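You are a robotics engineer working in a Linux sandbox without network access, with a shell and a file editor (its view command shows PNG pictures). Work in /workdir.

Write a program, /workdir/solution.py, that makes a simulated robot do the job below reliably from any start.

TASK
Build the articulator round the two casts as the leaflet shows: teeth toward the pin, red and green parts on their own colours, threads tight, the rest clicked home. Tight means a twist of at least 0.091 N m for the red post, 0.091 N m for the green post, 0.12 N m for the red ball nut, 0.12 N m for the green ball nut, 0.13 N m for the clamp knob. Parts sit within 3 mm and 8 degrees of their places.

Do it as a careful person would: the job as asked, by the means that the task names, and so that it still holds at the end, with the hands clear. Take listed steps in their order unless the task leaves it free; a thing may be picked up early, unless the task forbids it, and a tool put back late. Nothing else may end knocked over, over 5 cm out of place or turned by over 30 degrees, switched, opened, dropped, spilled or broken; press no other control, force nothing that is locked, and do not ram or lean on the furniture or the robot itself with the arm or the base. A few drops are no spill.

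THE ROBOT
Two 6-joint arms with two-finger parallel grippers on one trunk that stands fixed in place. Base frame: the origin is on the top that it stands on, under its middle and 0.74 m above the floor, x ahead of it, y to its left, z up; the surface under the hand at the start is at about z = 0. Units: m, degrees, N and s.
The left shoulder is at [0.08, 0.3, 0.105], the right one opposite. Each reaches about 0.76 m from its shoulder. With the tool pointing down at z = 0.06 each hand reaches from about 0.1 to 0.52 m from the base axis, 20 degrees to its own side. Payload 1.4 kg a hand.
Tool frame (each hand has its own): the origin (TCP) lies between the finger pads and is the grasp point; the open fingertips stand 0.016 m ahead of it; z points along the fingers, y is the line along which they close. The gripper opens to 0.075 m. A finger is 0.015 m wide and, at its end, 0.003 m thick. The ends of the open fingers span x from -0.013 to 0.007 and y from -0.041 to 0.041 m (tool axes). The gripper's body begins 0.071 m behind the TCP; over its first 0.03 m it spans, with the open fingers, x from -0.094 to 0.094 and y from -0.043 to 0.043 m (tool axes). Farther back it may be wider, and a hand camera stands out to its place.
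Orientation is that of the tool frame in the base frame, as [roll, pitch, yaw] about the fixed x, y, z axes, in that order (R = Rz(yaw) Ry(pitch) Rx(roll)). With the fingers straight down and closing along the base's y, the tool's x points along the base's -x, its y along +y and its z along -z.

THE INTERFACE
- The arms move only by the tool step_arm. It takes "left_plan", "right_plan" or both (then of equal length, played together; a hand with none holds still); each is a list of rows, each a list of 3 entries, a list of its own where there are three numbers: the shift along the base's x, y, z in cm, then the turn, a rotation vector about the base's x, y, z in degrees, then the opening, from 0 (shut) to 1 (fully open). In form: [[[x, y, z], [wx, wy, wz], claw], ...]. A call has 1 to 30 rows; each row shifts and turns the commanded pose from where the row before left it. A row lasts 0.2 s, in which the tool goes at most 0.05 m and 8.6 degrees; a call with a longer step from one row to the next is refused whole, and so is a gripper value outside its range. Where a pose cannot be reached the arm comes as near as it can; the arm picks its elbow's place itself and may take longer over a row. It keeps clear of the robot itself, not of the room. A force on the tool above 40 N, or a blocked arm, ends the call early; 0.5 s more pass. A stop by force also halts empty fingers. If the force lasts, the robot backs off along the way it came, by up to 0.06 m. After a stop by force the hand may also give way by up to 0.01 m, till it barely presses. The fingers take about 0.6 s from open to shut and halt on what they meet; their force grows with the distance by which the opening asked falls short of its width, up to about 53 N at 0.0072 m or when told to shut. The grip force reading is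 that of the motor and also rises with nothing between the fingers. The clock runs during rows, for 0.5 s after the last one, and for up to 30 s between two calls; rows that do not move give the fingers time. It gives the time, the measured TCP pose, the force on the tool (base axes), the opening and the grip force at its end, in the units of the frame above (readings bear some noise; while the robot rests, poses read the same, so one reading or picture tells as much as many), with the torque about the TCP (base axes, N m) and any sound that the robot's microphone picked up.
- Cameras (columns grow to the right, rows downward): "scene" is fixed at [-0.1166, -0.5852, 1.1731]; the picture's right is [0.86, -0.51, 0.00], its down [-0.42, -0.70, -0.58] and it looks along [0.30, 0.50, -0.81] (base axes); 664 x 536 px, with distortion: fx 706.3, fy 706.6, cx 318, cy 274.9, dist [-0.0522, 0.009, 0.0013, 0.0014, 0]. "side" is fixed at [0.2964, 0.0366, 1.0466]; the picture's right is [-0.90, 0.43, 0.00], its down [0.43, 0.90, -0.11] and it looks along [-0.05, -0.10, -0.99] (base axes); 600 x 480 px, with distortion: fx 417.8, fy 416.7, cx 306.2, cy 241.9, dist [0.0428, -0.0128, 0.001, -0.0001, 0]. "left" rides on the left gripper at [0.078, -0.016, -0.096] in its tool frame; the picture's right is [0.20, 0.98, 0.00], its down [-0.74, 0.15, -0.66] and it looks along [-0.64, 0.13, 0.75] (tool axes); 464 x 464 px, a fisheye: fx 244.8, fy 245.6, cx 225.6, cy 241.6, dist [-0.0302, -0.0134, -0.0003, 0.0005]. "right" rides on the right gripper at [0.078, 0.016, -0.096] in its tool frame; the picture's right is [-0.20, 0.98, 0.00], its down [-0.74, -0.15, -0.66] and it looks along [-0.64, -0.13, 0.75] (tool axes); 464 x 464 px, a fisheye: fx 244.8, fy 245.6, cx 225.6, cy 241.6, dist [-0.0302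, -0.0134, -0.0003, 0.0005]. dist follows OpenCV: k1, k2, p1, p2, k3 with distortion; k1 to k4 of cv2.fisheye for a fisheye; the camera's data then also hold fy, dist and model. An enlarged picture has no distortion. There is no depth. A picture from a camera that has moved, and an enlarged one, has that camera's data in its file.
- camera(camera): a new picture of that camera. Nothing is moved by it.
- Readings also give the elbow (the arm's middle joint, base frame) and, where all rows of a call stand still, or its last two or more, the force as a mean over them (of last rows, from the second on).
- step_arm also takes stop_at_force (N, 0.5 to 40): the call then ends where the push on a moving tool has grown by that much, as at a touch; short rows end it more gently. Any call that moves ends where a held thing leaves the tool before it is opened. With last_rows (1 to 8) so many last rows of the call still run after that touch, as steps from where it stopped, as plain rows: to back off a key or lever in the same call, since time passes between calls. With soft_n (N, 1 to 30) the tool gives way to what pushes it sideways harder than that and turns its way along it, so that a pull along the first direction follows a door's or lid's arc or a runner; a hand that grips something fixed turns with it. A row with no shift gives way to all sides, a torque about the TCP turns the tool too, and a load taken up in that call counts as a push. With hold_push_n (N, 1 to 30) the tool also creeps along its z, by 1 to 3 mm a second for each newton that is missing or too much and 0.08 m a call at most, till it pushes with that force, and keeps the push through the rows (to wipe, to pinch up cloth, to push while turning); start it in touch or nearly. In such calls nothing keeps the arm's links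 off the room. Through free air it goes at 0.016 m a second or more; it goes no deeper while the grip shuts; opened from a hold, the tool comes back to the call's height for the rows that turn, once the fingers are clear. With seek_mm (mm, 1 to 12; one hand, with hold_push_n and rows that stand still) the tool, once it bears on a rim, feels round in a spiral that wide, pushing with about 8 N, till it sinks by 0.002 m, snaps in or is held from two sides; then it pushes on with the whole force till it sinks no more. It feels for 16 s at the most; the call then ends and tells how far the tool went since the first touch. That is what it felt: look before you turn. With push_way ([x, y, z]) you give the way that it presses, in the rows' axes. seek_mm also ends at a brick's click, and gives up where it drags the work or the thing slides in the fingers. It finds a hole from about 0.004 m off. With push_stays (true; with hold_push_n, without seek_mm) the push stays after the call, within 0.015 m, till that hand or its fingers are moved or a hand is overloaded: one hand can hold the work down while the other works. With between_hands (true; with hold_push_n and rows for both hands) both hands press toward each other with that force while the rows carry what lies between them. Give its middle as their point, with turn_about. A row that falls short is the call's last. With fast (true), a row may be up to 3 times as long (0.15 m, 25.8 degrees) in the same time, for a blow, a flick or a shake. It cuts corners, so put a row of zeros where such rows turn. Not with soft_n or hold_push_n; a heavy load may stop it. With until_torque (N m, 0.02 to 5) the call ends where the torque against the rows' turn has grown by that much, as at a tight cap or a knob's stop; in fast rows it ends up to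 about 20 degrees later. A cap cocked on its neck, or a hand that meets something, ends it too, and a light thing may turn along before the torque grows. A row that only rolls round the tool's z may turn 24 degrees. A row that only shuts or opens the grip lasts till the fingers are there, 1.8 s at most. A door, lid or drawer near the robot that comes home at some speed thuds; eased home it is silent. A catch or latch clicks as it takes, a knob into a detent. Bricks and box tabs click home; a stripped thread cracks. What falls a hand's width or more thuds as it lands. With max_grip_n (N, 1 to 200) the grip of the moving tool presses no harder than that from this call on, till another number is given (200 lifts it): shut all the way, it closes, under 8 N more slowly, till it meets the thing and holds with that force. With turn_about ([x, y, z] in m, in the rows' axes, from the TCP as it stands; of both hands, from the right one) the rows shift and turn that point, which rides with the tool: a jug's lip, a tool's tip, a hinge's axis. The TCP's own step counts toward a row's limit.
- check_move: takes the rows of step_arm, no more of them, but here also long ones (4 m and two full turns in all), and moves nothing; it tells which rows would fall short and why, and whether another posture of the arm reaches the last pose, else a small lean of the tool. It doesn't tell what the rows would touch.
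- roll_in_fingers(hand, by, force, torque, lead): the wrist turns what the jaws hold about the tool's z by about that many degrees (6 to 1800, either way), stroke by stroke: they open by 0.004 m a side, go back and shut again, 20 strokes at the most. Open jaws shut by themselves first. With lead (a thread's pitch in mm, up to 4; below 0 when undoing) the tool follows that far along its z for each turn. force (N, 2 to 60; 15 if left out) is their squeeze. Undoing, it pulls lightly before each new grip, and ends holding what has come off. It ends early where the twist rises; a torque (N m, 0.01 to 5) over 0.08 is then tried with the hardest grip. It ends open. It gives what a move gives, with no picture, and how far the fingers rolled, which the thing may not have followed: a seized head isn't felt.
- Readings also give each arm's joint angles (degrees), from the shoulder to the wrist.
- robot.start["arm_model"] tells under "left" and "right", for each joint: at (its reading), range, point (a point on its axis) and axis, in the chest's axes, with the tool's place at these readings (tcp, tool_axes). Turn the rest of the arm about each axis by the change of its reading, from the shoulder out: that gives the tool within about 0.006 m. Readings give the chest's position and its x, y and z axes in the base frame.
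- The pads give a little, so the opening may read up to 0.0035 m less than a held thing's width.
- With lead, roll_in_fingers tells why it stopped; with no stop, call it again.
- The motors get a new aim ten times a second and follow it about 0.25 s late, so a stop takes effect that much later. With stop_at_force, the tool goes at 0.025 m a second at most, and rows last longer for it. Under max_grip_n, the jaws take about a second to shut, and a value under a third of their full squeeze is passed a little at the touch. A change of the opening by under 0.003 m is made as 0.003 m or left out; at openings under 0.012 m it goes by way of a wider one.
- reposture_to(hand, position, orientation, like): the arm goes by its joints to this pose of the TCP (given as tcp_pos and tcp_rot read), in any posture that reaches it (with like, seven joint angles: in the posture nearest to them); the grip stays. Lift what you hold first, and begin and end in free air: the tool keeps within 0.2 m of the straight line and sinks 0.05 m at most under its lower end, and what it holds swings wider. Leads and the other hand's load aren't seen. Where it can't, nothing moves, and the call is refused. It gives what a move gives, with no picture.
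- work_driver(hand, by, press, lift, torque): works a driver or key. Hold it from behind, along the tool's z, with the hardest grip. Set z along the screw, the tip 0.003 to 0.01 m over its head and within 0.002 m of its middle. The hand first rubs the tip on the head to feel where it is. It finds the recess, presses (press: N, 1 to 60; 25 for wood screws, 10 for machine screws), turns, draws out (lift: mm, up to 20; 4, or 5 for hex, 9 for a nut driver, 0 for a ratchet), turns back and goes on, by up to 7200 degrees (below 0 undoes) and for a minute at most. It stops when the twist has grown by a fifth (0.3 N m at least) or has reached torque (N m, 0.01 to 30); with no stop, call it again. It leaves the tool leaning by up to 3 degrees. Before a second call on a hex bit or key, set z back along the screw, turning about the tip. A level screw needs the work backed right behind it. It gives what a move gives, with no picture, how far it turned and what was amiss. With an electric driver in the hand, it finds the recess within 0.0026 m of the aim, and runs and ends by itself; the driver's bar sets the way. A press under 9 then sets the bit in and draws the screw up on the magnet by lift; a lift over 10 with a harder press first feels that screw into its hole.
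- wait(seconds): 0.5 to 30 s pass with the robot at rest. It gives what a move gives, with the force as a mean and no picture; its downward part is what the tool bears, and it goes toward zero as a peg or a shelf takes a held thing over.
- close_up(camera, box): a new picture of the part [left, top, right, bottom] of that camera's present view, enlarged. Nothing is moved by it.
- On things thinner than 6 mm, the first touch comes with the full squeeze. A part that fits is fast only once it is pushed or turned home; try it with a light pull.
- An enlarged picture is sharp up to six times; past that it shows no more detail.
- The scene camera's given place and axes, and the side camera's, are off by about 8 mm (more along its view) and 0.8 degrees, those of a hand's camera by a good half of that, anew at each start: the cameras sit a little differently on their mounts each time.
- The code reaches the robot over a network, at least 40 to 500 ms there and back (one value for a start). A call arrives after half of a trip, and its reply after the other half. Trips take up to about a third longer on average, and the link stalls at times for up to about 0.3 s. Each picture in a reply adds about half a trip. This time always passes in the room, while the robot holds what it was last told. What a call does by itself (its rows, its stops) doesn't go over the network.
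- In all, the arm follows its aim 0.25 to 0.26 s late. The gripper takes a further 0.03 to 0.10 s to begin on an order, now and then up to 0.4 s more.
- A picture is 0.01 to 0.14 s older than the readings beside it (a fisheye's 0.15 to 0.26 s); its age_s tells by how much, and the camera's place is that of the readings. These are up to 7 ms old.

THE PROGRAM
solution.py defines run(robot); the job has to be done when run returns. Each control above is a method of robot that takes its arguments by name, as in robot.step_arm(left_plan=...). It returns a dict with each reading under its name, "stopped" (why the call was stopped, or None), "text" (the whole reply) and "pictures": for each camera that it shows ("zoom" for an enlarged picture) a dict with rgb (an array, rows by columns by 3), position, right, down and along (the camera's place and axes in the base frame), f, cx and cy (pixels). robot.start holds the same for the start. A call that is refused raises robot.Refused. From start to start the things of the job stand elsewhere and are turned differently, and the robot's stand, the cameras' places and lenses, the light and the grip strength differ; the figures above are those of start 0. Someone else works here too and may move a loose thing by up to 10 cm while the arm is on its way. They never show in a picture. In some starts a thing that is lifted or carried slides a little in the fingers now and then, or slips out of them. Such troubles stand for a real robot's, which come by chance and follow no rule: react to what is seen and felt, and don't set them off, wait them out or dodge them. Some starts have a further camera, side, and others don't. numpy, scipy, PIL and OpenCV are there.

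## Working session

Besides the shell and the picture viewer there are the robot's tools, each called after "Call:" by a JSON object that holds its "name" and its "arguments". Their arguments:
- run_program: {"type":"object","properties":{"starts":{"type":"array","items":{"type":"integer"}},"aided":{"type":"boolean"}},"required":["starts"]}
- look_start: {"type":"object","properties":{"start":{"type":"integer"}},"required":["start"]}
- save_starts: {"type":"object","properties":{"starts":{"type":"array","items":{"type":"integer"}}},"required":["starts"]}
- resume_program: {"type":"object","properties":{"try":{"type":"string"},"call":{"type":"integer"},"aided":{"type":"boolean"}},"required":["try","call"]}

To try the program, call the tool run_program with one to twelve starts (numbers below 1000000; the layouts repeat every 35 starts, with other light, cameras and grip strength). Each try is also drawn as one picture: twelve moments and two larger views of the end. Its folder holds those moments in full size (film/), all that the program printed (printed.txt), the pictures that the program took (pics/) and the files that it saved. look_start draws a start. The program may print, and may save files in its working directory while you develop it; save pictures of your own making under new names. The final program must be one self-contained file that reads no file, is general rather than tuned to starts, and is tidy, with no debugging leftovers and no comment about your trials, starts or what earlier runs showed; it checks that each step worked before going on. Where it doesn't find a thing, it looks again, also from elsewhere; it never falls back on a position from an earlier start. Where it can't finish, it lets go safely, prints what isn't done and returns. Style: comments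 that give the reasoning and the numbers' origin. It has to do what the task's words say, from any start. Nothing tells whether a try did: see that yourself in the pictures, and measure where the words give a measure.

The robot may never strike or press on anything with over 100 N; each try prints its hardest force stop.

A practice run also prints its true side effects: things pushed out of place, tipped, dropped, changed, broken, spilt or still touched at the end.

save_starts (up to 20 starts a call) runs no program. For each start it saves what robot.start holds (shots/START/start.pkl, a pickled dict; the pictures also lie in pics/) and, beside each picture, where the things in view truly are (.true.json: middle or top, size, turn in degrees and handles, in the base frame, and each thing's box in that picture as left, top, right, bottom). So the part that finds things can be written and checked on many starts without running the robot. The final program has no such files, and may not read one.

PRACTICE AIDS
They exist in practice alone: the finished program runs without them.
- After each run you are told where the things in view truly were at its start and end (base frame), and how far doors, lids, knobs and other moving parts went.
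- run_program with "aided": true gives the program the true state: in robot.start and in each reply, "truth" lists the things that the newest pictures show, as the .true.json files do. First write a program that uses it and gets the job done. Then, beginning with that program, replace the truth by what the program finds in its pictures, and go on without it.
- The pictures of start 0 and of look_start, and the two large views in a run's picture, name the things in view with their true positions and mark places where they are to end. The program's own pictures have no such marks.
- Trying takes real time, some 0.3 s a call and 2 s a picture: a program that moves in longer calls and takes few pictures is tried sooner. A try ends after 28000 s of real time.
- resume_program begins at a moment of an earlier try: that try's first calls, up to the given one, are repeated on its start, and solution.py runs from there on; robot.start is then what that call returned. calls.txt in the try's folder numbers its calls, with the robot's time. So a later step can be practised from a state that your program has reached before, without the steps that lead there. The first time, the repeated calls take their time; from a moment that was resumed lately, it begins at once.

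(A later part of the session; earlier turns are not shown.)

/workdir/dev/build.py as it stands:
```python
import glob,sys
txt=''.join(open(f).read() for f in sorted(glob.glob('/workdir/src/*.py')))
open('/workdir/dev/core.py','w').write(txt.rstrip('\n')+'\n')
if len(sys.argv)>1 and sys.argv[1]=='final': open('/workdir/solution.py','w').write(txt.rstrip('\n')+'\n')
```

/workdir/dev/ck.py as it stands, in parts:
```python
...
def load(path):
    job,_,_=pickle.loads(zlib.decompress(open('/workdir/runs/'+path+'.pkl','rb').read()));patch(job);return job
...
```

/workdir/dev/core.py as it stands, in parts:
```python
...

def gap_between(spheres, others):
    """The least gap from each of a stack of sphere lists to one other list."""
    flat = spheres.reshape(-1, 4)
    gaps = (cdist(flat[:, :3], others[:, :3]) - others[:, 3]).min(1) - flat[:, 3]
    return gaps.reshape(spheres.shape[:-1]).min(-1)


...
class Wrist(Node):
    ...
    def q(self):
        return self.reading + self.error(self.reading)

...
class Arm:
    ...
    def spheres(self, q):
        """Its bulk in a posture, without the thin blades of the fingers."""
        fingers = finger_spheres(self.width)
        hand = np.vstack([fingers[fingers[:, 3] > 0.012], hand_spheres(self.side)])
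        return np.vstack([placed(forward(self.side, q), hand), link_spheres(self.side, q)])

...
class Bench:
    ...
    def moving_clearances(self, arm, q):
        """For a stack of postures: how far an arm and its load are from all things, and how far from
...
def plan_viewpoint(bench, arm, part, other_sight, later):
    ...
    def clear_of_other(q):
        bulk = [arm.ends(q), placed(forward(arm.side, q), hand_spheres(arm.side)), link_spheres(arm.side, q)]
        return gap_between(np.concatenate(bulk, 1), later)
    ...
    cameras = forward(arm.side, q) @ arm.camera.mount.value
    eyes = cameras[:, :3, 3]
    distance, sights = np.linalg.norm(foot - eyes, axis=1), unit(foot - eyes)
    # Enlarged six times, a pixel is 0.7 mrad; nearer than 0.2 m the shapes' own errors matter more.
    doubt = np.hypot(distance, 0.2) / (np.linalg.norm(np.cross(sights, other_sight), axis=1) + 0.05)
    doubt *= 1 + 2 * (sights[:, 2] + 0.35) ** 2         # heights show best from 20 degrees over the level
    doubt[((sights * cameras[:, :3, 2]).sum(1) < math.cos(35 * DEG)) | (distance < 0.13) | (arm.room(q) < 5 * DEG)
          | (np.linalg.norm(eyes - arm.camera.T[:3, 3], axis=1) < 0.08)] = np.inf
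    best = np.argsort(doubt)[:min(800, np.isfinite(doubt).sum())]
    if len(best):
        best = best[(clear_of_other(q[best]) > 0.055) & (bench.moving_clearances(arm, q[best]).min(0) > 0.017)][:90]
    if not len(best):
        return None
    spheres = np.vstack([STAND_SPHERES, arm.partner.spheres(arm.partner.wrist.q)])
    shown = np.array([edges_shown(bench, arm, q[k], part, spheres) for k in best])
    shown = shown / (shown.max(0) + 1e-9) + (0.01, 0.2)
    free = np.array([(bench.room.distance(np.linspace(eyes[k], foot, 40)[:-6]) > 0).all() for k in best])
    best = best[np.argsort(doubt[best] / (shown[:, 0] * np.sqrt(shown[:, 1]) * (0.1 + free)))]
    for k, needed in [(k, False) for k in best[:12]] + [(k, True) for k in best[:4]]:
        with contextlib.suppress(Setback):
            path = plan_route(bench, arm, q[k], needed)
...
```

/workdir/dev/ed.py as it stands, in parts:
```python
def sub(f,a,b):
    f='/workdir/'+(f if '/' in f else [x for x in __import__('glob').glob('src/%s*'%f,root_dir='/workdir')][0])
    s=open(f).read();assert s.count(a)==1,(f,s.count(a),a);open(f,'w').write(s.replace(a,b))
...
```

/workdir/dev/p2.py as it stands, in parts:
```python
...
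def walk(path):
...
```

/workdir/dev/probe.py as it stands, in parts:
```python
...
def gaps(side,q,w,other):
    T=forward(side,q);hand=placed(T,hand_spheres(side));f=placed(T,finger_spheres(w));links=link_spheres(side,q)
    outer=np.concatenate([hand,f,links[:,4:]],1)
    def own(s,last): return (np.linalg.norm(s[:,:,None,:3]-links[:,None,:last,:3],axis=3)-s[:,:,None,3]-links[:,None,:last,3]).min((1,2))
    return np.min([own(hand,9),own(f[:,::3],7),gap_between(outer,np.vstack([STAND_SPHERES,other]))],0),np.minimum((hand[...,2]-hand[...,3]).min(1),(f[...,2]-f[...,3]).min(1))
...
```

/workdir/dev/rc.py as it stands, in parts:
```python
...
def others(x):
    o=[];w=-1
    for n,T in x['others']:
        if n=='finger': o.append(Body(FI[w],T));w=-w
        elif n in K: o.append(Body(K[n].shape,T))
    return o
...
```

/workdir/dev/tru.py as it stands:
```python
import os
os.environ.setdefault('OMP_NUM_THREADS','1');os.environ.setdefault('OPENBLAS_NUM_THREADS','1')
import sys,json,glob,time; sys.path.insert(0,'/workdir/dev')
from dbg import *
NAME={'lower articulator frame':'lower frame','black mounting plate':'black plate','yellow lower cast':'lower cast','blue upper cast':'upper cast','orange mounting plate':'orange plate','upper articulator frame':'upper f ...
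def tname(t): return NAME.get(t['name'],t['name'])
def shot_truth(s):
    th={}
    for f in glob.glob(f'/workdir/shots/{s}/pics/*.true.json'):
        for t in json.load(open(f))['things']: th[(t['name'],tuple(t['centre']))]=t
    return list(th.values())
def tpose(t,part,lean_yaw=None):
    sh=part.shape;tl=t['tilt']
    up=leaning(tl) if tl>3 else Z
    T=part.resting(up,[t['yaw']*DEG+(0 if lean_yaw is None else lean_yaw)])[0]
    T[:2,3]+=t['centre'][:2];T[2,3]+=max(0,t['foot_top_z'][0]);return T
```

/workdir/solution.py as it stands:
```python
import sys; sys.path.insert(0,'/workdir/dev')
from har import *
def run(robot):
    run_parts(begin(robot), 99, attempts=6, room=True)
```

```bash
cd /workdir; cat src/80_job.py src/70_hands.py
```

```text
# ======================================================================================
# The job.
# ======================================================================================

ATTEMPTS = 10


def vantage(arm, point):
    """A posture high over the bench, from which the hand's camera looks down at a point."""
    way = point - ARM_BASE[arm.side]
    return drawn_up((math.atan2(way[1], way[0]), 0, 0, 0, 0, 0), np.interp(np.hypot(*way[:2]), (0.2, 0.45), (-32, 15)), 83)


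class Job(Fitter):
    def __init__(self, robot):
        super().__init__(Bench(robot))
        self.move = None                                # the one that was begun last

    def look_over(self, camera, tile, parts=None, thorough=False):
        view = self.bench.look(camera, np.vstack([tile + square_around(TILE - 0.01), tile + 0.1 * Z]))
        if view is not None:
            self.bench.recheck(view)
            self.bench.search(view, tile, parts or self.bench.missing(), thorough)

    def survey(self):
        bench = self.bench
        for arm in bench.arms:
            tips = [(FINGER_FRONT * MM, way * (arm.width / 2 + out), z) for way in (-1, 1)
                    for out, z in ((0, 0.016), (0.016, -0.035))]
            self.see(arm.camera, [arm.fingers], apply(arm.wrist.T, tips))
            arm.follow(joint_line(arm.wrist.q, drawn_up(arm.wrist.q, 15, 83), arm.parking))
        tiles = sorted(TILES, key=lambda tile: np.hypot(1.5 * (tile[0] - 0.3), tile[1]))
        for camera in bench.fixed[::-1]:
            bench.glimpse(camera)
            for tile in tiles:
                if camera.sees(tile):
                    self.look_over(camera, tile)
        for arm in bench.arms:
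            own = [tile for tile in TILES if tile[1] * ARM_BASE[arm.side][1] > 0
                   and np.linalg.norm((tile - ARM_BASE[arm.side])[:2]) > 0.12]
            for tile in sorted(own, key=lambda tile: -vantage(arm, tile)[0] * ARM_BASE[arm.side][1]):
                arm.follow(joint_line(arm.wrist.q, vantage(arm, tile)))
                self.look_over(arm.camera, tile)
                bench.glimpse(arm.camera)
            arm.follow(joint_line(arm.wrist.q, arm.parking))
        bench.turn_rack()
        bench.room.carve(bench.located())
        for part in bench.located():
            part.score *= not bench.room.on_leaflet(part.T)
        bench.frame.home = True

    def find(self, part):
        """Seeks a part that is not where it was: nearby first, and in its usual ways of lying first."""
        bench = self.bench
        near = part.T[:3, 3] * (1, 1, 0)
        tiles = [near] + sorted(TILES, key=lambda tile: np.linalg.norm(tile - near))
        for count, thorough in ((5, False), (7, True), (len(tiles), False), (len(tiles), True)):
            for tile in tiles[:count]:
                arm = bench.arms[int(tile[1] < 0)]
                if np.linalg.norm((tile - ARM_BASE[arm.side])[:2]) < 0.15:
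                    arm = arm.partner
                self.travel(arm, vantage(arm, tile))
                for camera in [arm.camera, *bench.fixed]:
                    if part.score < SURE and camera.sees(tile):
                        self.look_over(camera, tile, [part], thorough)
                if part.score >= SURE:
                    break
            if part.score >= (LIKELY if thorough else SURE):
                bench.reconsider(arm.camera, part)
                return bench.room.forget([part])
        raise Setback(f"the {part.name} is nowhere to be seen")

    def find_articulator(self):
        """What has been built so far hides the lower frame, so it is sought as one thing."""
        bench, shape = self.bench, Shape()
        for part in bench.assembly():
            shape.include(part.shape, part.seat[:3, 3])
        whole = Part("articulator", shape.finish(), BLUE, (0, 0, 0))
        whole.value = bench.frame.value
        self.find(whole)
        bench.frame.value, bench.frame.score = whole.value, whole.score
        self.belief.add(bench.frame, free_spread(whole.T, 5 * MM, 0.5 * MM))
        bench.room.forget(bench.assembly())

    def carry(self, part, seat):
        """Picks a part up, and sets it down again unless the hold suits its seat. Tells whether a hold is
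        possible at all."""
        move = plan_move(self.bench, part, seat)
        if move is not None:
            self.move = move
            if self.approach(move, part):
                self.pick(move, part)
                if not move.final:
                    self.set_down(move, part)
        return move is not None

    def fetch(self, part, early=False):
        """Gets a part into a hold that suits its seat, first clearing away what lies on or against it.
        If it is early for that, the part is only seen to lie where it can be taken later."""
        bench = self.bench
        for _ in range(12):
            if part.score < LIKELY:
                self.find(part)
            if early and not gets_hemmed_in(bench, part):
                return
            riders = bench.touching(bench.frame, -3 * MM * Z, 0) + bench.touching(part, -3 * MM * Z, 0)
            if (any(self.carry(other, None) for other in riders if other is not part)
                    or self.carry(part, None if early else seat_of(part))):
                if self.move.arm.load is part:
                    return
            elif part.cramped < 2 or not any(self.carry(other, None) for other in bench.touching(part, 0, 0.03)):
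                if part.cramped == 3:
                    part.score *= early                 # perhaps it does not lie as it seemed to
                    part.duds.append(part.T[:3, 3])
                    raise Setback(f"no hand can take the {part.name}")
                part.cramped += 1
                bench.room.give_way(part.T[:3, 3])
        raise Setback(f"the {part.name} cannot be brought into a hold that suits")

    def make_room(self):
        """Moves parts that lie close to the lower frame while the hands can still reach across it."""
        for part in self.bench.parts[3:]:
            if part.score >= LIKELY and np.linalg.norm((part.T - self.bench.frame.T)[:2, 3]) < 0.25:
                try:
                    self.fetch(part, early=True)
                except Setback:
                    self.finish()
        self.finish()

    def install(self, part):
        bench, cameras = self.bench, None
        if bench.frame.score < LIKELY:
            self.find_articulator()
        if part.parent is not bench.frame:
            if not isinstance(part.parent, Wrist):
                self.fetch(part)
            cameras = self.mate(self.move, part)
        arm = self.move.arm
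        # A click is proof enough, and so is a part that the fingers have felt at its seat in two strokes.
        if not (part.clicked or part.turned > 1.5 * FIRM_STROKE):
            self.check_seat(arm, part, SEATED if part.loose else part.travel, cameras)
        self.park(arm.partner)
        if part.thread:
            self.tighten(part)
        elif not part.loose:
            for _ in range(2):
                arm = arm if part.clicked else self.push_home(part)
            if not part.clicked:                        # if it is down, it has been clicked home unheard
                self.check_seat(arm, part, 1.5 * MM)
                self.park(arm.partner)
        bench.settle(part)
        part.home = True

    def clear_hands(self, keep=None):
        """Gets the hands away from whatever they are at, and empties them of all but one part."""
        bench = self.bench
        for arm in bench.arms:
            arm.relax()
            if arm.load is not None and on_pegs(arm.load):
                self.let_go(arm, bench.frame)
            # Whatever the fingers are round, or have put a part into, straight up is the way out.
            for _ in range(3):
                if bench.moving_clearances(arm, arm.wrist.q[None])[0, 0] < 0.012:
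                    with contextlib.suppress(Setback):
                        self.rise(arm, 0.025)
        for arm in sorted(bench.arms, key=lambda arm: bool(self.move and arm is self.move.arm)):
            if arm.load not in (None, keep):
                self.set_down(plan_putting_down(bench, arm), arm.load)
            if arm.load is None:
                self.park(arm)

    def persist(self, part):
        for arm in self.bench.arms:
            arm.shunned.clear()
        for attempt in range(ATTEMPTS):
            try:
                if attempt:
                    self.clear_hands(keep=part if attempt % 2 and self.move and self.move.final else None)
                return self.install(part)
            except Setback as setback:
                print(f"{part.name}, attempt {attempt + 1}: {setback}")
                for arm in self.bench.arms:             # so that it is done in another way the next time
                    if np.abs(arm.wrist.q - arm.parking).max() > 20 * DEG:
                        arm.shunned.append(arm.wrist.q)
        raise Setback(f"the {part.name} could not be fitted")

    def finish(self):
        for _ in range(3):
            with contextlib.suppress(Setback):
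                return self.clear_hands()


def run(robot):
    job = Job(robot)
    try:
        job.survey()
        job.make_room()
        for part in job.bench.parts[1:]:
            job.persist(part)
    except Setback as setback:
        print("Given up:", setback)
    job.finish()
    left = [part.name for part in job.bench.parts[1:] if not part.home]
    print("Not done: " + ", ".join(left) if left else "The articulator is built.")


# ======================================================================================
# Handling parts. Every touch is aimed by a picture that shows the hand and the part together.
# ======================================================================================

STANDOFF = 0.035                                        # from where a part or a seat is first looked at
PAD_GIVE = 4.5 * MM                                     # the task allows the pads 3.5 mm
# A held part may slide, mostly along the pads and round the line of closing (tool axes).
SLIDE = np.array([2 * MM, 0.3 * MM, 2 * MM, 0.6 * DEG, 4 * DEG, 0.6 * DEG])


def twin_near(part, T, like):
    """Of the poses that look the same as T, the one that is nearest to another."""
    turn, step = yaw_of(inv(T) @ like), 2 * math.pi / part.spins
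    return T @ pose(rotation=rot(Z * (turn if part.spins == ROUND else round(turn / step) * step)))


def top_of(part):
    return apply(part.T, part.shape.hull)[:, 2].max()


class Hands:
    def __init__(self, bench):
        self.bench, self.belief = bench, bench.belief

    def check_load(self, arm):
        part = arm.load
        if part is not None and arm.width < arm.held_width - PAD_GIVE:
            self.let_go(arm)
            part.score = 0.0
            raise Setback(f"the {part.name} is not in the fingers")

    def go(self, arm, path, **options):
        done = arm.follow(path, **options)
        self.check_load(arm)
        if not done:
            reached = np.linalg.norm(path - arm.wrist.q, axis=1).argmin()
            arm.shunned.append(path[min(reached + 4, len(path) - 1)])
            raise Setback("the arm was stopped")

    def rise(self, arm, height):
        self.go(arm, arm.line_to(shifted(arm.wrist.T, Z * height)), speed=0.012)

    def descend(self, arm, T):
        """Lines the tool up over a pose before it goes down to it."""
        over = shifted(T, Z * max(arm.wrist.T[2, 3] - T[2, 3], 0))
        if np.linalg.norm(difference(over, arm.wrist.T)[:2]) > 4 * MM and over[2, 3] > T[2, 3] + 3 * MM:
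            self.go(arm, arm.line_to(over), speed=0.008)
        self.go(arm, arm.line_to(T), speed=0.008)

    def park(self, arm):
        if np.abs(arm.wrist.q - arm.parking).max() > 6 * DEG:
            self.go(arm, plan_route(self.bench, arm, arm.parking))

    def travel(self, arm, q):
        if not arm.room(q) > -2 * DEG:
            raise Setback("the arm does not reach")
        self.park(arm.partner)
        self.go(arm, plan_route(self.bench, arm, q))

    @staticmethod
    def above(arm, part, T):
        """The posture straight above a tool pose in which the fingertips are clear of a part."""
        return inverse_leaning(arm.side, shifted(T, Z * max(top_of(part) + 0.012 - apply(T, TIP)[2], STANDOFF)))

    def see(self, camera, groups, points, margin=0.012):
        """Fits each group to a new picture of the points. Tells for each whether it was found."""
        view = self.bench.look(camera, points, margin)
        # The fingers' width vouches for a held part, so less of its edges will do.
        least = [0.7 * FOUND if isinstance(group[0].parent, Wrist) else FOUND for group in groups]
        return [view is not None and (self.bench.observe(view, group, share) or 0) >= share
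                for group, share in zip(groups, least)]

    def see_part(self, arm, part):
        doubt = math.sqrt(np.trace(self.belief.doubt(part, arm.camera)[:3, :3]))
        return self.see(arm.camera, [[part]], apply(part.T, part.shape.hull), 0.008 + 2 * doubt)[0]

    def see_load(self, arm):
        for scale in (1, 3):
            self.belief.loosen(arm.load, scale * SLIDE)
            if self.see_part(arm, arm.load):
                return
        raise Setback(f"the {arm.load.name} cannot be made out in the fingers")

    def close_in(self, arm, goal, point, watch, tolerance, radius):
        """Stops just above the tool pose goal(), and sets the other joints so that joint 2 alone will bring
        a point (tool axes) and all within a radius of it there. Returns the angle for joint 2."""
        self.descend(arm, shifted(goal(), Z * SHORT))
        for tries_left in range(4, -1, -1):
            watch()
            here, there = apply(arm.wrist.T, point), apply(goal(), point)
            turns = arm.fine_turns(here, there - here, difference(goal(), arm.wrist.T)[5])
            others = turns * (1, 0, 1, 1, 1, 1)
            step = arm.point_jacobian(here) @ others
            if not tries_left or np.linalg.norm(step[:2]) + abs(step[5]) * radius < tolerance:
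                break
            if np.linalg.norm(step[:3]) > 6 * MM:
                self.descend(arm, shifted(goal(), Z * SHORT))
            else:
                if here[2] + min(step[2], 0) - there[2] < 1.5 * MM:
                    others[1] = turns[1] + SHORT / arm.point_jacobian(here)[2, 1]
                arm.creep(others)
        return turns[1]

    def approach(self, move, part):
        """Goes above a part and looks at it. Tells whether the move that was planned still suits."""
        arm, before = move.arm, part.T
        arm.opening = float(opening_for(move.width))
        self.travel(arm, self.above(arm, part, part.T @ move.take))
        self.bench.allow_for_nudge(part)
        if not self.see_part(arm, part):
            part.score = 0.0
            part.duds.append(part.T[:3, 3])
            raise Setback(f"the {part.name} is not where it was")
        self.bench.reconsider(arm.camera, part)
        self.bench.rest_on_support(part)
        if part.spins == ROUND:                         # pictures tell nothing of its spin
            part.value = twin_near(part, part.T, before)
        step = difference(part.T @ move.take, before @ move.take)
        return np.linalg.norm(step[:3]) < 7 * MM and np.linalg.norm(step[3:]) < 8 * DEG

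    def pick(self, move, part):
        arm = move.arm
        angle = self.close_in(arm, lambda: part.T @ move.take, TIP, lambda: self.see_part(arm, part), 0.9 * MM, 0.01)
        arm.creep(angle * np.eye(6)[1])
        arm.set_grip(0, max_grip_n=200)
        arm.load, arm.held_width, part.turned, part.cramped = part, move.width, 0.0, 0
        self.belief.hand_over(part, arm.wrist)
        # Closing centres the part and squares it to the pads; it hardly moves it along them.
        self.belief.loosen(part, [1 * MM, 3 * MM, 0.7 * MM, 2 * DEG, 1.5 * DEG, 2 * DEG])
        self.check_load(arm)
        if arm.width > move.width + 3 * MM:
            self.let_go(arm)
            raise Setback(f"the fingers have not closed on the {part.name}")
        if part.spins == ROUND:
            site, line = apply(part.T, part.shape.middle * Z), arm.wrist.T[:3, 1]
            self.belief.state(part, site, line, (arm.wrist.T[:3, 3] - site) @ line, 0.7 * MM, arm.wrist)
        self.rise(arm, DRAW + 5 * MM)
        self.see_load(arm)

    def let_go(self, arm, parent=None):
        part, arm.load = arm.load, None
        arm.set_grip(opening_for(arm.held_width))
        self.belief.hand_over(part, parent)
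        self.belief.loosen(part, np.repeat([1.5 * MM, 2 * DEG], 3))

    def withdraw(self, arm, part):
        self.rise(arm, max(top_of(part) + 0.012 - apply(arm.wrist.T, TIP)[2], 0.03))

    def set_down(self, move, part):
        arm, place = move.arm, move.place @ inv(move.take)
        self.travel(arm, inverse_leaning(arm.side, shifted(move.place, Z * STANDOFF)))
        self.belief.loosen(part, SLIDE)
        self.see_part(arm, part)
        self.descend(arm, shifted(twin_near(part, place, part.T) @ inv(part.value), Z * SHORT))
        corners, tips = apply(part.T, part.shape.hull), placed(arm.wrist.T, finger_spheres(arm.width))
        drop = min(corners[:, 2].min(), (tips[:, 2] - tips[:, 3]).min()) + 1 * MM
        arm.sink(-drop / arm.point_jacobian(corners.mean(0))[2, 1])
        arm.relax()
        self.let_go(arm)
        self.withdraw(arm, part)
        self.belief.loosen(part, np.repeat([4 * MM, 5 * DEG], 3))
        if not self.see_part(arm, part):
            part.score = 0.0
            raise Setback(f"the {part.name} has not stayed where it was put")
        self.bench.rest_on_support(part)
```

```bash
cd /workdir/dev; cat ck.py; cat ed.py; cat har.py; cat > mem.py <<'E'
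import resource,sys
sys.argv=['x']+sys.argv[1:]
import p2, ck
core=sys.modules['core']
import functools
def rss(): return resource.getrusage(0).ru_maxrss//1024
def wrap(obj,name):
    f=getattr(obj,name)
    @functools.wraps(f)
    def g(*a,**k):
        r0=rss();v=f(*a,**k)
        if rss()>r0+30: print(name,r0,rss(),[getattr(x,'shape',None) if hasattr(x,'ndim') else getattr(x,'name','') for x in a],flush=True)
        return v
    setattr(obj,name,g)
for n in('tool_prices','gap_between','inverse','plan_viewpoint','free_places'): wrap(core,n)
wrap(core.Shape,'distance');wrap(core.Bench,'clearance');wrap(core.Bench,'arm_clearances')
p2.walk(sys.argv[1]);print(rss())
E
python3 mem.py 037_start59/ck_00
```

```text
from har import *
np.set_printoptions(precision=2,suppress=True,linewidth=190)
def load(path):
    job,_,_=pickle.loads(zlib.decompress(open('/workdir/runs/'+path+'.pkl','rb').read()));patch(job);return job
if G['robot'] is None and not os.getcwd().startswith('/workdir/runs'): Arm.would_pass=lambda *a:True
def sub(f,a,b):
    f='/workdir/'+(f if '/' in f else [x for x in __import__('glob').glob('src/%s*'%f,root_dir='/workdir')][0])
    s=open(f).read();assert s.count(a)==1,(f,s.count(a),a);open(f,'w').write(s.replace(a,b))
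def between(f,a,b,new):
    f='/workdir/'+(f if '/' in f else [x for x in __import__('glob').glob('src/%s*'%f,root_dir='/workdir')][0])
    s=open(f).read();assert s.count(a)==1,(f,s.count(a),a);i=s.index(a);j=s.index(b,i+1) if b else len(s);open(f,'w').write(s[:i]+new+s[j:])
from tru import *
import zlib,traceback,functools
G=dict(robot=None,calls=0,clock=0,n=0,log=None,truth={},depth=0,pics=True)
def log(*a):
    G['log'].write('%6.1f %s%s\n'%(G['clock'],' '*G['depth'],' '.join(str(x) for x in a)));G['log'].flush()
def f1(v): return '['+' '.join('%.1f'%x for x in np.ravel(v))+']'
class Proxy:
    def __getstate__(s): return {}
    def __setstate__(s,d): pass
    def __getattr__(s,n):
        if n.startswith('__'): raise AttributeError(n)
        a=getattr(G['robot'],n)
        if n in('start','Refused'): return a
        def call(**k):
            G['calls']+=1;r=a(**k)
            G['clock']=r.get('clock',G['clock']) or G['clock']
            if n=='close_up': G['piccall']=G['calls']
            if 'truth' in r: G['last_truth']=r['truth']
            if n not in('close_up','camera','check_move'):
              for l in r['text'].split('\n'):
                if l.strip() and not any(l.startswith(x) for x in('clock','left_','right_','chest')) and 'joints allow' not in l and 'stops so far' not in l: log('>>',l[:300])
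            return r
        return call
def true_all():
    out={}
    for c in('scene','side','left','right'):
        if c in G['robot'].start['pictures'] or G.get('resumed'):
            try: r=Proxy().camera(camera=c)
            except Exception: continue
            for t in r.get('truth',[]): out[(t['name'],tuple(np.round(t['centre'],2)))]=t
            if G.get('quick',True) and c=='side': break
    return list(out.values())
def true_rel(name):
    if not G['aided']: return
    th=true_all();F=[t for t in th if tname(t)=='lower frame']
    if not F: return
    F=F[0];sh=G['job'].bench.frame.shape;T=pose(F['centre'],rot(Z*F['yaw']*DEG))@pose(-sh.middle);T[2,3]=0
    for t in th:
        if tname(t)==name: log('TRUE',name,'rel',f1(apply(inv(T),t['centre'])/MM),'yaw %.0f tilt %.0f'%(wrapped((t['yaw']-F['yaw'])*DEG)/DEG,t['tilt']),'z',f1(np.array(t['foot_top_z'])/MM),'frame',f1(np.array(F['centre'][:2])/MM),F['yaw'])
def wrap(cls,name,before=None,after=None):
    f=getattr(cls,name)
    @functools.wraps(f)
    def g(*a,**k):
        if before:
            m=before(*a,**k)
            if m is not None: log(name,m)
        G['depth']+=1
        try: r=f(*a,**k)
        finally: G['depth']-=1
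        if after:
            m=after(r,*a,**k)
            if m is not None: log(name,'=',m)
        return r
    setattr(cls,name,g)
def nm(b): return getattr(b,'name','finger')
def st(a): return 'p%s F%s Mz%.2f w%.1f'%(f1(a.wrist.T[:3,3]/MM),f1(a.force),a.torque[2],a.width/MM)
def install_logging():
    obs=Bench.observe
    def observe(s,view,group,*a,**k):
        B=[b.T for b in group];C=view.T;rej=s.belief.reject;acc=s.belief.accept;info={}
        def note(ok):
            info['su']=s.belief.surprise();info['d']=difference(inv(view.T)@group[0].T,inv(C)@B[0]);info['ok']=ok
            if G['pics'] and (G.get('phase')!='survey'):
                G['n']+=1
                with open('obs.pkl','ab') as f: pickle.dump((G['n'],G.get('piccall'),view.camera.name,view.camera.neutral,view.T,[(nm(b),b.T) for b in group],B,[(nm(b),b.T) for b in s.bodies() if b not in group],view.focal,view.centre,view.blockers),f)
                cv2.imwrite('ov/%04d.jpg'%G['n'],overlay(view,group,s.bodies(),1,'%d %s %s'%(G['n'],nm(group[0]),'' if ok else 'REJ')),[1,88])
        s.belief.reject=lambda:(note(False),rej());s.belief.accept=lambda:(note(True),acc())
        try: r=obs(s,view,group,*a,**k)
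        finally: del s.belief.reject,s.belief.accept
        if G.get('phase')!='survey': log('see#%d'%G['n'],view.camera.name[:2],nm(group[0]),'-' if r is None else '%.2f'%r,'su%.1f'%info['su'],'d%s %.1f'%(f1(C[:3,:3]@info['d'][:3]/MM),np.linalg.norm(info['d'][3:])/DEG),'' if info['ok'] else 'REJ')
        return r
    Bench.observe=observe
    wrap(Bench,'admit',before=lambda s,v,p,T,sc:'%s %s %.2f at %s'%(v.camera.name,p.name,sc,f1(apply(T,p.shape.middle)/MM)))
    pm=core.plan_move
    def plan_move(b,p,*a,**k):
        t=time.process_time();m=pm(b,p,*a,**k)
        log('plan',p.name,'NONE' if m is None else '%s final=%s tilt %.0f>%.0f take%s q%s>%s'%(m.arm.side,m.final,angle_between((p.T@m.take)[:3,2],-Z)/DEG,angle_between(m.place[:3,2],-Z)/DEG,f1(apply(m.take,TIP)/MM),(inverse(m.arm.side,p.T@m.take)/DEG).round().astype(int),(inverse(m.arm.side,m.place)/DEG).round().astype(int)),'%.1fs'%(time.process_time()-t));return m
    core.plan_move=plan_move
    wrap(Hands,'travel',after=lambda r,s,a,q:'%s %s'%(a.side,st(a)))
    wrap(Hands,'close_in',after=lambda r,s,a,goal,pt,*x:'J2 %.2f rest %s tilt %.1f %s'%(r/DEG,f1((apply(goal(),pt)-apply(a.wrist.T,pt)-a.point_jacobian(apply(a.wrist.T,pt))[:3,1]*r)/MM),np.linalg.norm(difference(goal(),a.wrist.T)[3:5])/DEG,st(a)))
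    wrap(Arm,'would_pass',after=lambda r,a,q,w:'%s %s %s'%(r,a.side,(q[-1]/DEG).round().astype(int)))
    wrap(Arm,'creep',after=lambda r,a,t:f1(t/DEG))
    wrap(Arm,'sink',after=lambda r,a,*x,**k:st(a))
    def seat(r,s,p,*c):
        d=np.sqrt(np.diag(s.belief.doubt(p,p.on,p.T[:3,3])))[:3]
        return '%s h %.1f off %s sd %s tilt %.1f'%(r,height_of(p)/MM,f1((p.T[:2,3]-seat_of(p)[:2,3])/MM),f1(d/MM),angle_between(p.T[:3,2],Z)/DEG)
    wrap(Fitter,'see_seat',after=seat)
    wrap(Fitter,'witnesses',after=lambda r,s,a,p,*x:'%s eye %s q%s'%([c.name for c in r],f1((r[0].T[:3,3]-p.T[:3,3])/MM),(a.partner.wrist.q/DEG).round().astype(int)))
    wrap(Fitter,'see_articulator',after=lambda r,s,c,p=None:'%s %s yaw %.1f'%(c.name,r,yaw_of(s.bench.frame.T)/DEG))
    for n in('pick','set_down'): wrap(Hands,n,before=lambda s,m,p:p.name)
    wrap(Fitter,'mate',before=lambda s,m,p:p.name)
    wrap(Job,'clear_hands',before=lambda s,**k:'')
    wrap(Room,'give_way',before=lambda s,p:f1(p/MM))
    wrap(Job,'find',before=lambda s,p:p.name)
    wrap(Fitter,'push_home',before=lambda s,p:p.name,after=lambda r,s,p:'click %s'%p.clicked)
    wrap(Fitter,'tighten',before=lambda s,p:p.name,after=lambda r,s,p:'turned %.0f'%(p.turned/DEG))
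    wrap(Fitter,'check_seat',before=lambda s,a,p,*x:true_rel(p.name),after=lambda r,s,a,p,*x:'h %.1f'%(height_of(p)/MM))
    wrap(Job,'install',after=lambda r,s,p:true_rel(p.name))
    wrap(Arm,'follow',after=lambda r,a,*x,**k:st(a) if not r else None)
    wrap(Fitter,'stroke',after=lambda r,s,a,p,w,an,push=0,lim=0:'%.0f left %.0f push %d lim %.2f %s'%(an/DEG,turns_left(p)/DEG,push,lim,' '.join('%.2f'%x for x in r)))
    wrap(Arm,'send',after=lambda r,a,aims,**k:st(a) if G.get('verbose') or sys._getframe(2).f_code.co_name=='press' else None)
    snd=Arm.send
    def send(a,aims,**k):
        b=a.wrist.reading;r=snd(a,aims,**k)
        with open('sends.pkl','ab') as f: pickle.dump((G['clock'],a.side,sys._getframe(1).f_code.co_name,sys._getframe(2).f_code.co_name,a.load is not None,b,np.array(aims),a.wrist.reading,r,a.force,a.torque),f)
        return r
    Arm.send=send
def checkpoint(job,tag):
    g,job.bench.room.glimpses=job.bench.room.glimpses,[]
    open('ck_%s.pkl'%tag,'wb').write(zlib.compress(pickle.dumps((job,G['calls'],G['n'])),1));job.bench.room.glimpses=g
    log('CHECKPOINT',tag,'call',G['calls'],'cpu %.0f'%time.process_time())
def check_survey(job,fix):
    B=job.bench;th=G['start_truth'] if G['aided'] else []
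    if G['aided']:
        seen={(t['name'],tuple(np.round(t['centre'],2))):t for t in th+true_all()};th=list(seen.values())
    F=[t for t in th if tname(t)=='lower frame'];off=apply(B.frame.T,B.frame.shape.middle)-F[0]['centre'] if F and B.frame.score>0 else np.zeros(3)
    o=[]
    for p in B.things:
        c=[t for t in th if tname(t)==p.name];m=apply(p.T,p.shape.middle) if p.score>0 else np.full(3,9.)
        d=min([np.linalg.norm((m-off-t['centre'])[:2]) for t in c]) if c else -1e-3
        o.append('%s %.2f%s'%(p.name,p.score,' WRONG' if d>.02 else ''))
    log('SURVEY off',f1(off/MM),'; '.join(o))
def patch(job):
    if not hasattr(job.bench.room,'yields'): job.bench.room.yields=np.zeros(job.bench.room.shape,np.uint8);job.bench.turn_rack()
    if not hasattr(job.bench.room,'foot'): job.bench.room.foot=np.full(job.bench.room.shape[1],np.inf)
    for a in job.bench.arms:
        if not hasattr(a,'shunned'): a.shunned=[]
        a.parking=np.array([95 if a.side=='left' else -95,6,63,80,0,0])*DEG
    for p,n in zip(job.bench.parts,kit()):
        for k,v in vars(n).items():
            if k not in('value','parent','on','score','home','turned','clicked','duds','cramped') or not hasattr(p,k): setattr(p,k,v)
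def begin(robot,resume=None):
    G.update(robot=robot,log=open('log.txt','w'),aided='truth' in robot.start,start_truth=robot.start.get('truth'));os.makedirs('ov',exist_ok=True);install_logging()
    if resume:
        job,G['calls'],G['n']=pickle.loads(zlib.decompress(open(resume,'rb').read()));G['resumed']=True
        patch(job)
    else:
        job=Job(Proxy());G['phase']='survey';G['job']=job;job.survey();G['phase']=None;check_survey(job,True)
    G['job']=job;return job
def run_parts(job,upto=99,skip=(),attempts=4,room=True):
    core.ATTEMPTS=attempts;core.print=lambda *a:(log('SETBACK',*a),print('%.0f'%G['clock'],*a))
    for k,p in enumerate(job.bench.parts[:upto]):
        if p.home or k in skip: continue
        checkpoint(job,'%02d'%k);log('=====',p.name)
        try:
            if k==1 and room: job.make_room()
            job.persist(p)
        except Exception:
            checkpoint(job,'fail');log('FAIL',traceback.format_exc());print('FAIL',p.name,traceback.format_exc().strip().split('\n')[-1]);break
    job.finish();log('END cpu %.0f rss %d'%(time.process_time(),__import__('resource').getrusage(0).ru_maxrss/1024))Traceback (most recent call last):
  File "/workdir/dev/mem.py", line 17, in <module>
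    p2.walk(sys.argv[1]);print(rss())
    ~~~~~~~^^^^^^^^^^^^^
  File "/workdir/dev/p2.py", line 5, in walk
    job=load(path);B=job.bench;o=[];t0=time.process_time()
  File "/workdir/dev/ck.py", line 4, in load
    job,_,_=pickle.loads(zlib.decompress(open('/workdir/runs/'+path+'.pkl','rb').read()));patch(job);return job
                                         ~~~~^^^^^^^^^^^^^^^^^^^^^^^^^^^^^^^^^^^
FileNotFoundError: [Errno 2] No such file or directory: '/workdir/runs/037_start59/ck_00.pkl'
```

```bash
cd /workdir/dev; python3 mem.py 037_start59/ck_01; ls ../runs/037_start59 ../runs/037_start67 | head -70
```

```text
gap_between 173 205 [(901, 41, 4), (120, 4)]
arm_clearances 173 206 ['', '', (901, 6), (901, 90, 4), (120, 4), '']
tool_prices 173 206 ['', '', 'red post', (6912, 4, 4), (6912, 4, 4), (6912,), '', '']
gap_between 230 1306 [(800, 135, 4), (716, 4)]
gap_between 1318 1428 [(688, 135, 4), (916, 4)]
gap_between 1428 1635 [(800, 135, 4), (892, 4)]
gap_between 1635 2168 [(800, 135, 4), (1212, 4)]
037_start59/ck_01 53s cross bar <red ball nut>R* t15>15,R t7>7
2168
../runs/037_start59:
calls.txt
ck_01.pkl
ck_02.pkl
ck_03.pkl
ck_04.pkl
ck_05.pkl
ck_06.pkl
ck_07.pkl
ck_08.pkl
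ck_09.pkl
ck_10.pkl
film
film.png
log.txt
obs.pkl
ov
pics
printed.txt
sends.pkl
solution.py

../runs/037_start67:
calls.txt
ck_01.pkl
ck_02.pkl
ck_03.pkl
ck_04.pkl
ck_05.pkl
ck_06.pkl
film
film.png
log.txt
obs.pkl
ov
pics
printed.txt
sends.pkl
solution.py
```

```bash
cd /workdir/dev; cat > e1.py <<'E'
from ed import *
sub('22',"""    gaps = (cdist(flat[:, :3], others[:, :3]) - others[:, 3]).min(1) - flat[:, 3]
    return gaps.reshape(spheres.shape[:-1]).min(-1)""","""    gaps = [(cdist(some[:, :3], others[:, :3]) - others[:, 3]).min(1) - some[:, 3] for some in batches(flat, 2000)]
    return np.concatenate(gaps).reshape(spheres.shape[:-1]).min(-1)""")
sub('22',"def gap_between(",'''def batches(items, size):
    return np.array_split(items, len(items) // size + 1)


def gap_between(''')
sub('66',"""    best = np.argsort(doubt)[:min(800, np.isfinite(doubt).sum())]
    if len(best):
        best = best[(clear_of_other(q[best]) > 0.055) & (bench.moving_clearances(arm, q[best]).min(0) > 0.017)][:90]
    if not len(best):
""","""    best = np.zeros(0, int)
    for some in batches(np.argsort(doubt)[:np.isfinite(doubt).sum()], 200):
        if len(some) and len(best) < 90:
            some = some[bench.moving_clearances(arm, q[some]).min(0) > 0.017]
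            best = np.r_[best, some[clear_of_other(q[some]) > 0.055]][:90]
    if not len(best):
""")
E
python3 e1.py; python3 build.py; cat > v1.py <<'E'
from ck import *
import core
job=load(sys.argv[1]);B=job.bench
E
python3 mem.py 037_start51/ck_12; python3 mem.py 037_start59/ck_01
```

```text
distance 139 189 ['', (52622, 3)]
clearance 139 189 ['', (973, 90, 4), '']
tool_prices 139 198 ['', '', 'clamp knob', (5760, 4, 4), (5760, 4, 4), (5760,), (), '']
037_start51/ck_12 8s guide pin R t30>30,!VIEW
217
distance 203 270 ['', (116730, 3)]
tool_prices 203 270 ['', '', 'red ball nut', (6912, 4, 4), (6912, 4, 4), (6912,), (), '']
037_start59/ck_01 41s cross bar <red ball nut>R* t15>15,R t7>7
270
```

```bash
cd /workdir; cat src/74_fit.py
```

```text
# ======================================================================================
# Fitting parts to the articulator. A peg's chamfer forgives 1.3 mm, and one camera is less sure than
# that along its line of sight, so the idle hand watches from the side.
# ======================================================================================

SEATED = 2.6 * MM                                       # the task allows 3 mm
CLICK_FORCES = 6 * np.arange(1, 7)                      # N: the task's push fits take up to about 25
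PITCH = 1 * MM                                          # a post takes four turns for its 4 mm
PAD_FRICTION = 0.46                                     # from the torque at which a gripped post slips
RUNNING_GRIP = 14                                       # N: twice what turns a free thread without slip
SLIPPING_TWIST = 0.5                                    # N m: a firm grip gives way here, and spares the thread
IDLE_TWIST, TWIST_MARGIN = 0.2, 0.08                    # N m: the most that friction feigns, and twice its noise
FIRM_STROKE = 40 * DEG


def seat_of(part):
    return part.on.T @ inv(part.on.seat) @ part.seat


def height_of(part):
    return part.T[2, 3] - seat_of(part)[2, 3]


def off_centre(part):
    return np.linalg.norm((part.T - seat_of(part))[:2, 3])


def on_pegs(part):
    return (part.on.home and off_centre(part) < 2.5 * MM and part.T[2, 2] > 0.98
            and -3 * MM < height_of(part) < part.stages[-1] - 1 * MM)


def turns_left(part):
    return part.thread / PITCH * 2 * math.pi - part.turned


class Fitter(Hands):
    def see_seat(self, part, *cameras):
        """Looks at a part and at the articulator round its seat. Tells how often each was found."""
        self.bench.start_afresh()
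        self.belief.loosen(part, 0.6 * SLIDE if isinstance(part.parent, Wrist) else np.repeat([1.5 * MM, 1 * DEG], 3))
        found = []
        for camera in cameras:
            seat = seat_of(part)[:3, 3]
            points = np.vstack([apply(part.T, part.shape.hull).clip(seat - 0.07, seat + 0.07),
                                part.T[:3, 3] + square_around(0.025), seat + square_around(0.035) - 0.02 * Z])
            found.append(self.see(camera, [self.bench.assembly([part]), [part]], points))
        return np.sum(found, 0)[::-1]

    def see_mounted(self, arm, part):
        self.bench.start_afresh()
        self.bench.settle(part, height_of(part))
        points = np.vstack([apply(part.T, part.shape.hull), seat_of(part)[:3, 3] + square_around(0.03)])
        return self.see(arm.camera, [self.bench.assembly([part]) + [part]], points)[0]

    def see_articulator(self, camera, screw=None):
        """A wide look, for when the camera has just come or the frame may have been pushed, or have been
        dragged clockwise round a screw. Tells whether it was found."""
        bench, frame = self.bench, self.bench.frame
        before, pivot = frame.value, (screw or frame).T[:3, 3]

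        def share_at(turn):
            frame.value = pose(pivot, rot(Z * turn * DEG)) @ shifted(before, -pivot)
            found, count = fit(self.belief, view, bench.assembly(), bench.bodies(), rounds=2).sum(0)
            self.belief.reject()
            return found / (count + 5) - 0.001 * abs(turn)
        for attempt in range(1 if screw else 0, 3):
            bench.allow_for_nudge(frame)
            view = bench.look(camera, np.vstack([apply(part.T, part.shape.hull) for part in bench.assembly()]), 0.015)
            if view is None:
                break
            least = FOUND + 0.02 if attempt else SURE
            if attempt:
                share_at(max((0, 6, -6, -12, -18, -24, -30)[:7 if screw else 4], key=share_at))
            if (bench.observe(view, bench.assembly(), least, rounds=2) or 0) >= least:
                return True
            frame.value = before
            if attempt:
                bench.doubt_camera(camera)
        return False

    def need_articulator(self, *cameras):
        """No hand goes down to the articulator, and nothing is judged by it, unless it has been seen."""
        if not any(self.see_articulator(camera) for camera in cameras):
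            self.bench.frame.score = 0.0
            raise Setback("the articulator is not where it was")

    def witnesses(self, arm, part, drop=0.0):
        """Brings the other hand to watch a part, out of the way of this one as it goes down by drop and
        up again. Returns the cameras that there are to watch with."""
        other, sight = arm.partner, unit(part.T[:3, 3] - arm.camera.T[:3, 3])
        later = [inverse_leaning(arm.side, shifted(arm.wrist.T, Z * rise)) for rise in (-drop, -drop / 2, 0, 0.04)]
        later = np.vstack([spheres(q) for q in later if not np.isnan(q).any() for spheres in (arm.spheres, arm.ends)])
        for _ in range(3):
            path = plan_viewpoint(self.bench, other, part, sight, later)
            if path is None:
                break
            self.go(other, path)
            other.relax()
            if self.see_articulator(other.camera) and self.see_seat(part, other.camera).all():
                return [other.camera, arm.camera]
            other.shunned.append(other.wrist.q)
        return [other.camera, arm.camera, *self.bench.fixed]

    def mate(self, move, part):
        """Brings a held part down over its pegs as far as it goes, and leaves it there. Returns the cameras."""
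        arm = move.arm

        def goal(height, offset=0.0):
            return shifted(twin_near(part, seat_of(part), move.place @ part.value), Z * height + offset) @ inv(part.value)

        def watch():
            if not self.see_seat(part, *cameras)[1]:
                self.need_articulator(*cameras)
        # A guide pin that has been taken up again is still in its sleeve.
        entered = off_centre(part) < 0.012 and 0 < height_of(part) < part.travel - 0.02
        if not entered:
            self.travel(arm, inverse_leaning(arm.side, goal(part.travel + 0.025)))
            self.see_load(arm)
            self.need_articulator(arm.camera, *self.bench.fixed)
            self.descend(arm, goal(part.travel + 0.012))
        cameras = self.witnesses(arm, part, height_of(part))
        watch()
        clicks = arm.clicks
        for stage in part.stages[int(entered):]:
            # Twice where the pictures say, and then round about that place.
            for offset in at_height(np.vstack([np.zeros((2, 2)), circle(1.3 * MM, 5)]), 0):
                angle = self.close_in(arm, lambda: goal(stage, offset), part.value[:3, 3], watch, 0.45 * MM,
                                      0.0 if part.spins == ROUND else 0.7 * part.shape.radius)
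                foot = part.T[:3, 3]
                arm.sink(angle - min(stage - part.thread, 7 * MM) / arm.point_jacobian(foot)[2, 1], arm.bias_for(foot, -3 * Z))
                self.check_load(arm)
                watch()
                if arm.clicks > clicks or height_of(part) < stage - 1.5 * MM:
                    break
                self.rise(arm, 0.008)
                self.see_load(arm)
            else:
                raise Setback(f"the {part.name} does not go on")
        if part.stages[-1] > 0.03:
            self.lower_plumb(arm, part, goal, watch)
        elif part.stages[-1] - part.thread > 10 * MM:
            self.go(arm, arm.line_to(goal(part.thread)), speed=0.004, push=(part.T[:3, 3], -2 * Z))
        if not (part.thread or part.loose) and arm.wrist.T[2, 2] < -math.cos(20 * DEG):
            self.press(arm, part.T[:3, 3], CLICK_FORCES[:4], clicks)    # any harder, and it slides in the fingers
        arm.ease_off()
        self.let_go(arm, self.bench.frame)
        self.withdraw(arm, part)
        part.clicked = arm.clicks > clicks
        return cameras

    def lower_plumb(self, arm, part, goal, watch):
        """The guide pin can lean by 4 degrees in its sleeve, and its point skids if it is pressed on the
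        table. So it goes down in steps, till it is seen to hang true just over the table."""
        for height in [0.06, 0.035] + [0.014, 0.003] * 4:
            if height < height_of(part) or height == 0.014:
                self.go(arm, arm.line_to(goal(height)), speed=0.006)
                watch()
            if height == 0.003 and off_centre(part) < 1.8 * MM:
                return

    @staticmethod
    def press(arm, point, forces, clicks):
        """Pushes straight down at a point, harder and harder till more than so many clicks have been heard."""
        start, second = arm.wrist.reading, np.eye(6)[1]
        for force in forces:
            aim = np.where(second, arm.wrist.reading + arm.lag(second), start + arm.resting_lead())
            aim += arm.bias_for(point, -force * Z)
            if arm.clicks > clicks or not arm.send([(aim + inverse(arm.side, arm.aim)) / 2, aim, aim]):
                break

    def check_seat(self, arm, part, highest, cameras=None):
        """Makes sure that a part sits on its pegs, no higher than that over its seat. If it does not seem
        to, it is looked at from elsewhere too before it counts as lying loose."""
        for attempt in range(4):
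            if attempt == 2 or cameras is None:
                cameras = self.witnesses(arm, part)
            seen, framed = self.see_seat(part, *cameras)
            if seen and framed and on_pegs(part) and height_of(part) < highest:
                return self.bench.settle(part, max(height_of(part), 0))
            if not framed:
                self.need_articulator(*cameras)
            self.belief.loosen(part, np.repeat([3 * MM, 6 * DEG], 3))
        self.belief.hand_over(part, None)
        raise Setback(f"the {part.name} does not sit on its pegs")

    def push_home(self, part):
        """Presses on top of a part with the shut fingers. Returns the arm."""
        arm, push = plan_push(self.bench, part)
        push = inv(seat_of(part)) @ part.T @ push
        arm.opening = 0.0
        self.travel(arm, self.above(arm, part, seat_of(part) @ push))
        self.need_articulator(arm.camera, *self.bench.fixed)
        angle = self.close_in(arm, lambda: seat_of(part) @ push, TIP, lambda: self.see_mounted(arm, part), 0.8 * MM, 0.0)
        clicks, tip = arm.clicks, apply(arm.wrist.T, TIP)
        arm.sink(angle - 2 * MM / arm.point_jacobian(tip)[2, 1], arm.bias_for(tip, -3 * Z))
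        self.press(arm, apply(arm.wrist.T, TIP), CLICK_FORCES, clicks)
        arm.ease_off()
        part.clicked = arm.clicks > clicks
        self.withdraw(arm, part)
        return arm

    def stroke(self, arm, part, width, angle, push=0, limit=None):
        """Turns a part clockwise with one grip. A firm stroke also pushes, which keeps the frame from
        turning along, and reads the twist till it has twice been over a limit. Returns these readings."""
        opening, axis, twists = arm.opening, seat_of(part)[:3, 3], []
        arm.set_grip(0, max_grip_n=SLIPPING_TWIST / (PAD_FRICTION * width) if push else RUNNING_GRIP)
        if abs(arm.width - width) > PAD_GIVE:
            arm.set_grip(opening)
            raise Setback(f"the fingers have missed the {part.name}")
        turns = np.linspace(0, angle, 2 + int(angle / (5.1 * DEG)))
        tools = pose(axis - np.outer(turns / (2 * math.pi), Z * PITCH), rot(np.outer(-turns, Z))) @ shifted(arm.wrist.T, -axis)
        path = inverse(arm.side, tools)
        last = max(1, np.cumprod(arm.room(path) > -1 * DEG).sum() - 1)
        if push:
            for last in range(1, last + 1):
                arm.follow(path[last - 1:last + 1], speed=0.012, push=(axis, -push * Z))
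                # The torque that is reported takes in the friction of the big joints, and the wind-up of
                # joint 6 takes in any sideways push; their mean is good to 0.04 N m.
                wind_up = (arm.lead() - arm.bias_for(axis, -push * Z))[5]
                twists.append((arm.torque[2] + STIFFNESS[5] * wind_up) / 2)
                if np.greater(twists, limit).sum() == 2:
                    break
        else:
            arm.follow(path[:last + 1], push=(axis, 0 * Z))
        part.turned += turns[last] + difference(tools[last], arm.wrist.T)[5]
        arm.ease_off()
        arm.set_grip(opening)
        self.bench.settle(part, max(turns_left(part), 0) / (2 * math.pi) * PITCH)
        return np.sort(twists)

    def tighten(self, part):
        """Screws a part down in strokes: a light grip runs it nearly home by the count of its turns, and a
        firm one goes on till the twist has risen by more than the task asks in two strokes on end."""
        frame = self.bench.frame
        arm, width, tools = plan_strokes(self.bench, part, seat_of(part))
        sweep = shifted(tools, -seat_of(part)[:3, 3])
        # With the fingers in the arm's plane, the friction of joints 2 and 3 does not show as a twist.
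        middle = np.abs(inverse(arm.side, tools[:max(1, len(tools) - 8)])[:, 5] + FIRM_STROKE / 2).argmin()

        def tool(number):
            return shifted(sweep[number], seat_of(part)[:3, 3] + Z * max(turns_left(part), 0) / (2 * math.pi) * PITCH)

        def swing_to(number):
            """Goes round the part with open fingers, and looks to set them right again."""
            path = inverse(arm.side, shifted(tool(slice(None)), Z * MM))
            now = np.abs(path[:, 5] - arm.wrist.q[5]).argmin()
            self.go(arm, path[np.linspace(now, number, 2 + abs(number - now)).round().astype(int)], speed=0.12, fast=True)
            if self.see_mounted(arm, part):
                here, there = apply(arm.wrist.T, TIP), apply(tool(number), TIP)
                if np.linalg.norm(there - here) > 1.5 * MM:
                    arm.creep(arm.fine_turns(here, there - here, 0) * (1, 1, 1, 1, 1, 0))
        arm.opening = float(opening_for(width + SWEEP_PLAY))
        self.travel(arm, self.above(arm, part, tool(middle)))
        self.need_articulator(arm.camera, *self.bench.fixed)
        arm.creep(self.close_in(arm, lambda: tool(middle), TIP, lambda: self.see_mounted(arm, part), 1 * MM, 0.0) * np.eye(6)[1])
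        push, hard = 12, 0
        idle = min(np.median(self.stroke(arm, part, width, FIRM_STROKE, push, 2 * IDLE_TWIST)), IDLE_TWIST)
        for _ in range(60):
            if turns_left(part) > 30 * DEG:
                swing_to(0)
                self.stroke(arm, part, width, min(turns_left(part) - 20 * DEG, (len(sweep) - 1) * 5 * DEG))
        for _ in range(20):                             # two whole turns, in case the light grip has slipped
            swing_to(middle)
            heading, enough = yaw_of(frame.T), idle + part.twist + TWIST_MARGIN
            twists = self.stroke(arm, part, width, FIRM_STROKE, push, enough)
            if twists[-1] > enough - TWIST_MARGIN:
                self.see_articulator(arm.camera, part)
            # Where the frame turns along the thread is at its end, and only a harder push gives more twist.
            dragged = wrapped(heading - yaw_of(frame.T)) > 8 * DEG
            push = min(push + 4 * dragged, 20)
            hard = hard + 1 if twists[-2:][0] > enough - 0.7 * TWIST_MARGIN * dragged else 0
            if hard == 2:
                self.withdraw(arm, part)
                frame.score *= self.see_articulator(arm.camera, part)
                return
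        raise Setback(f"the {part.name} does not get tight")
```

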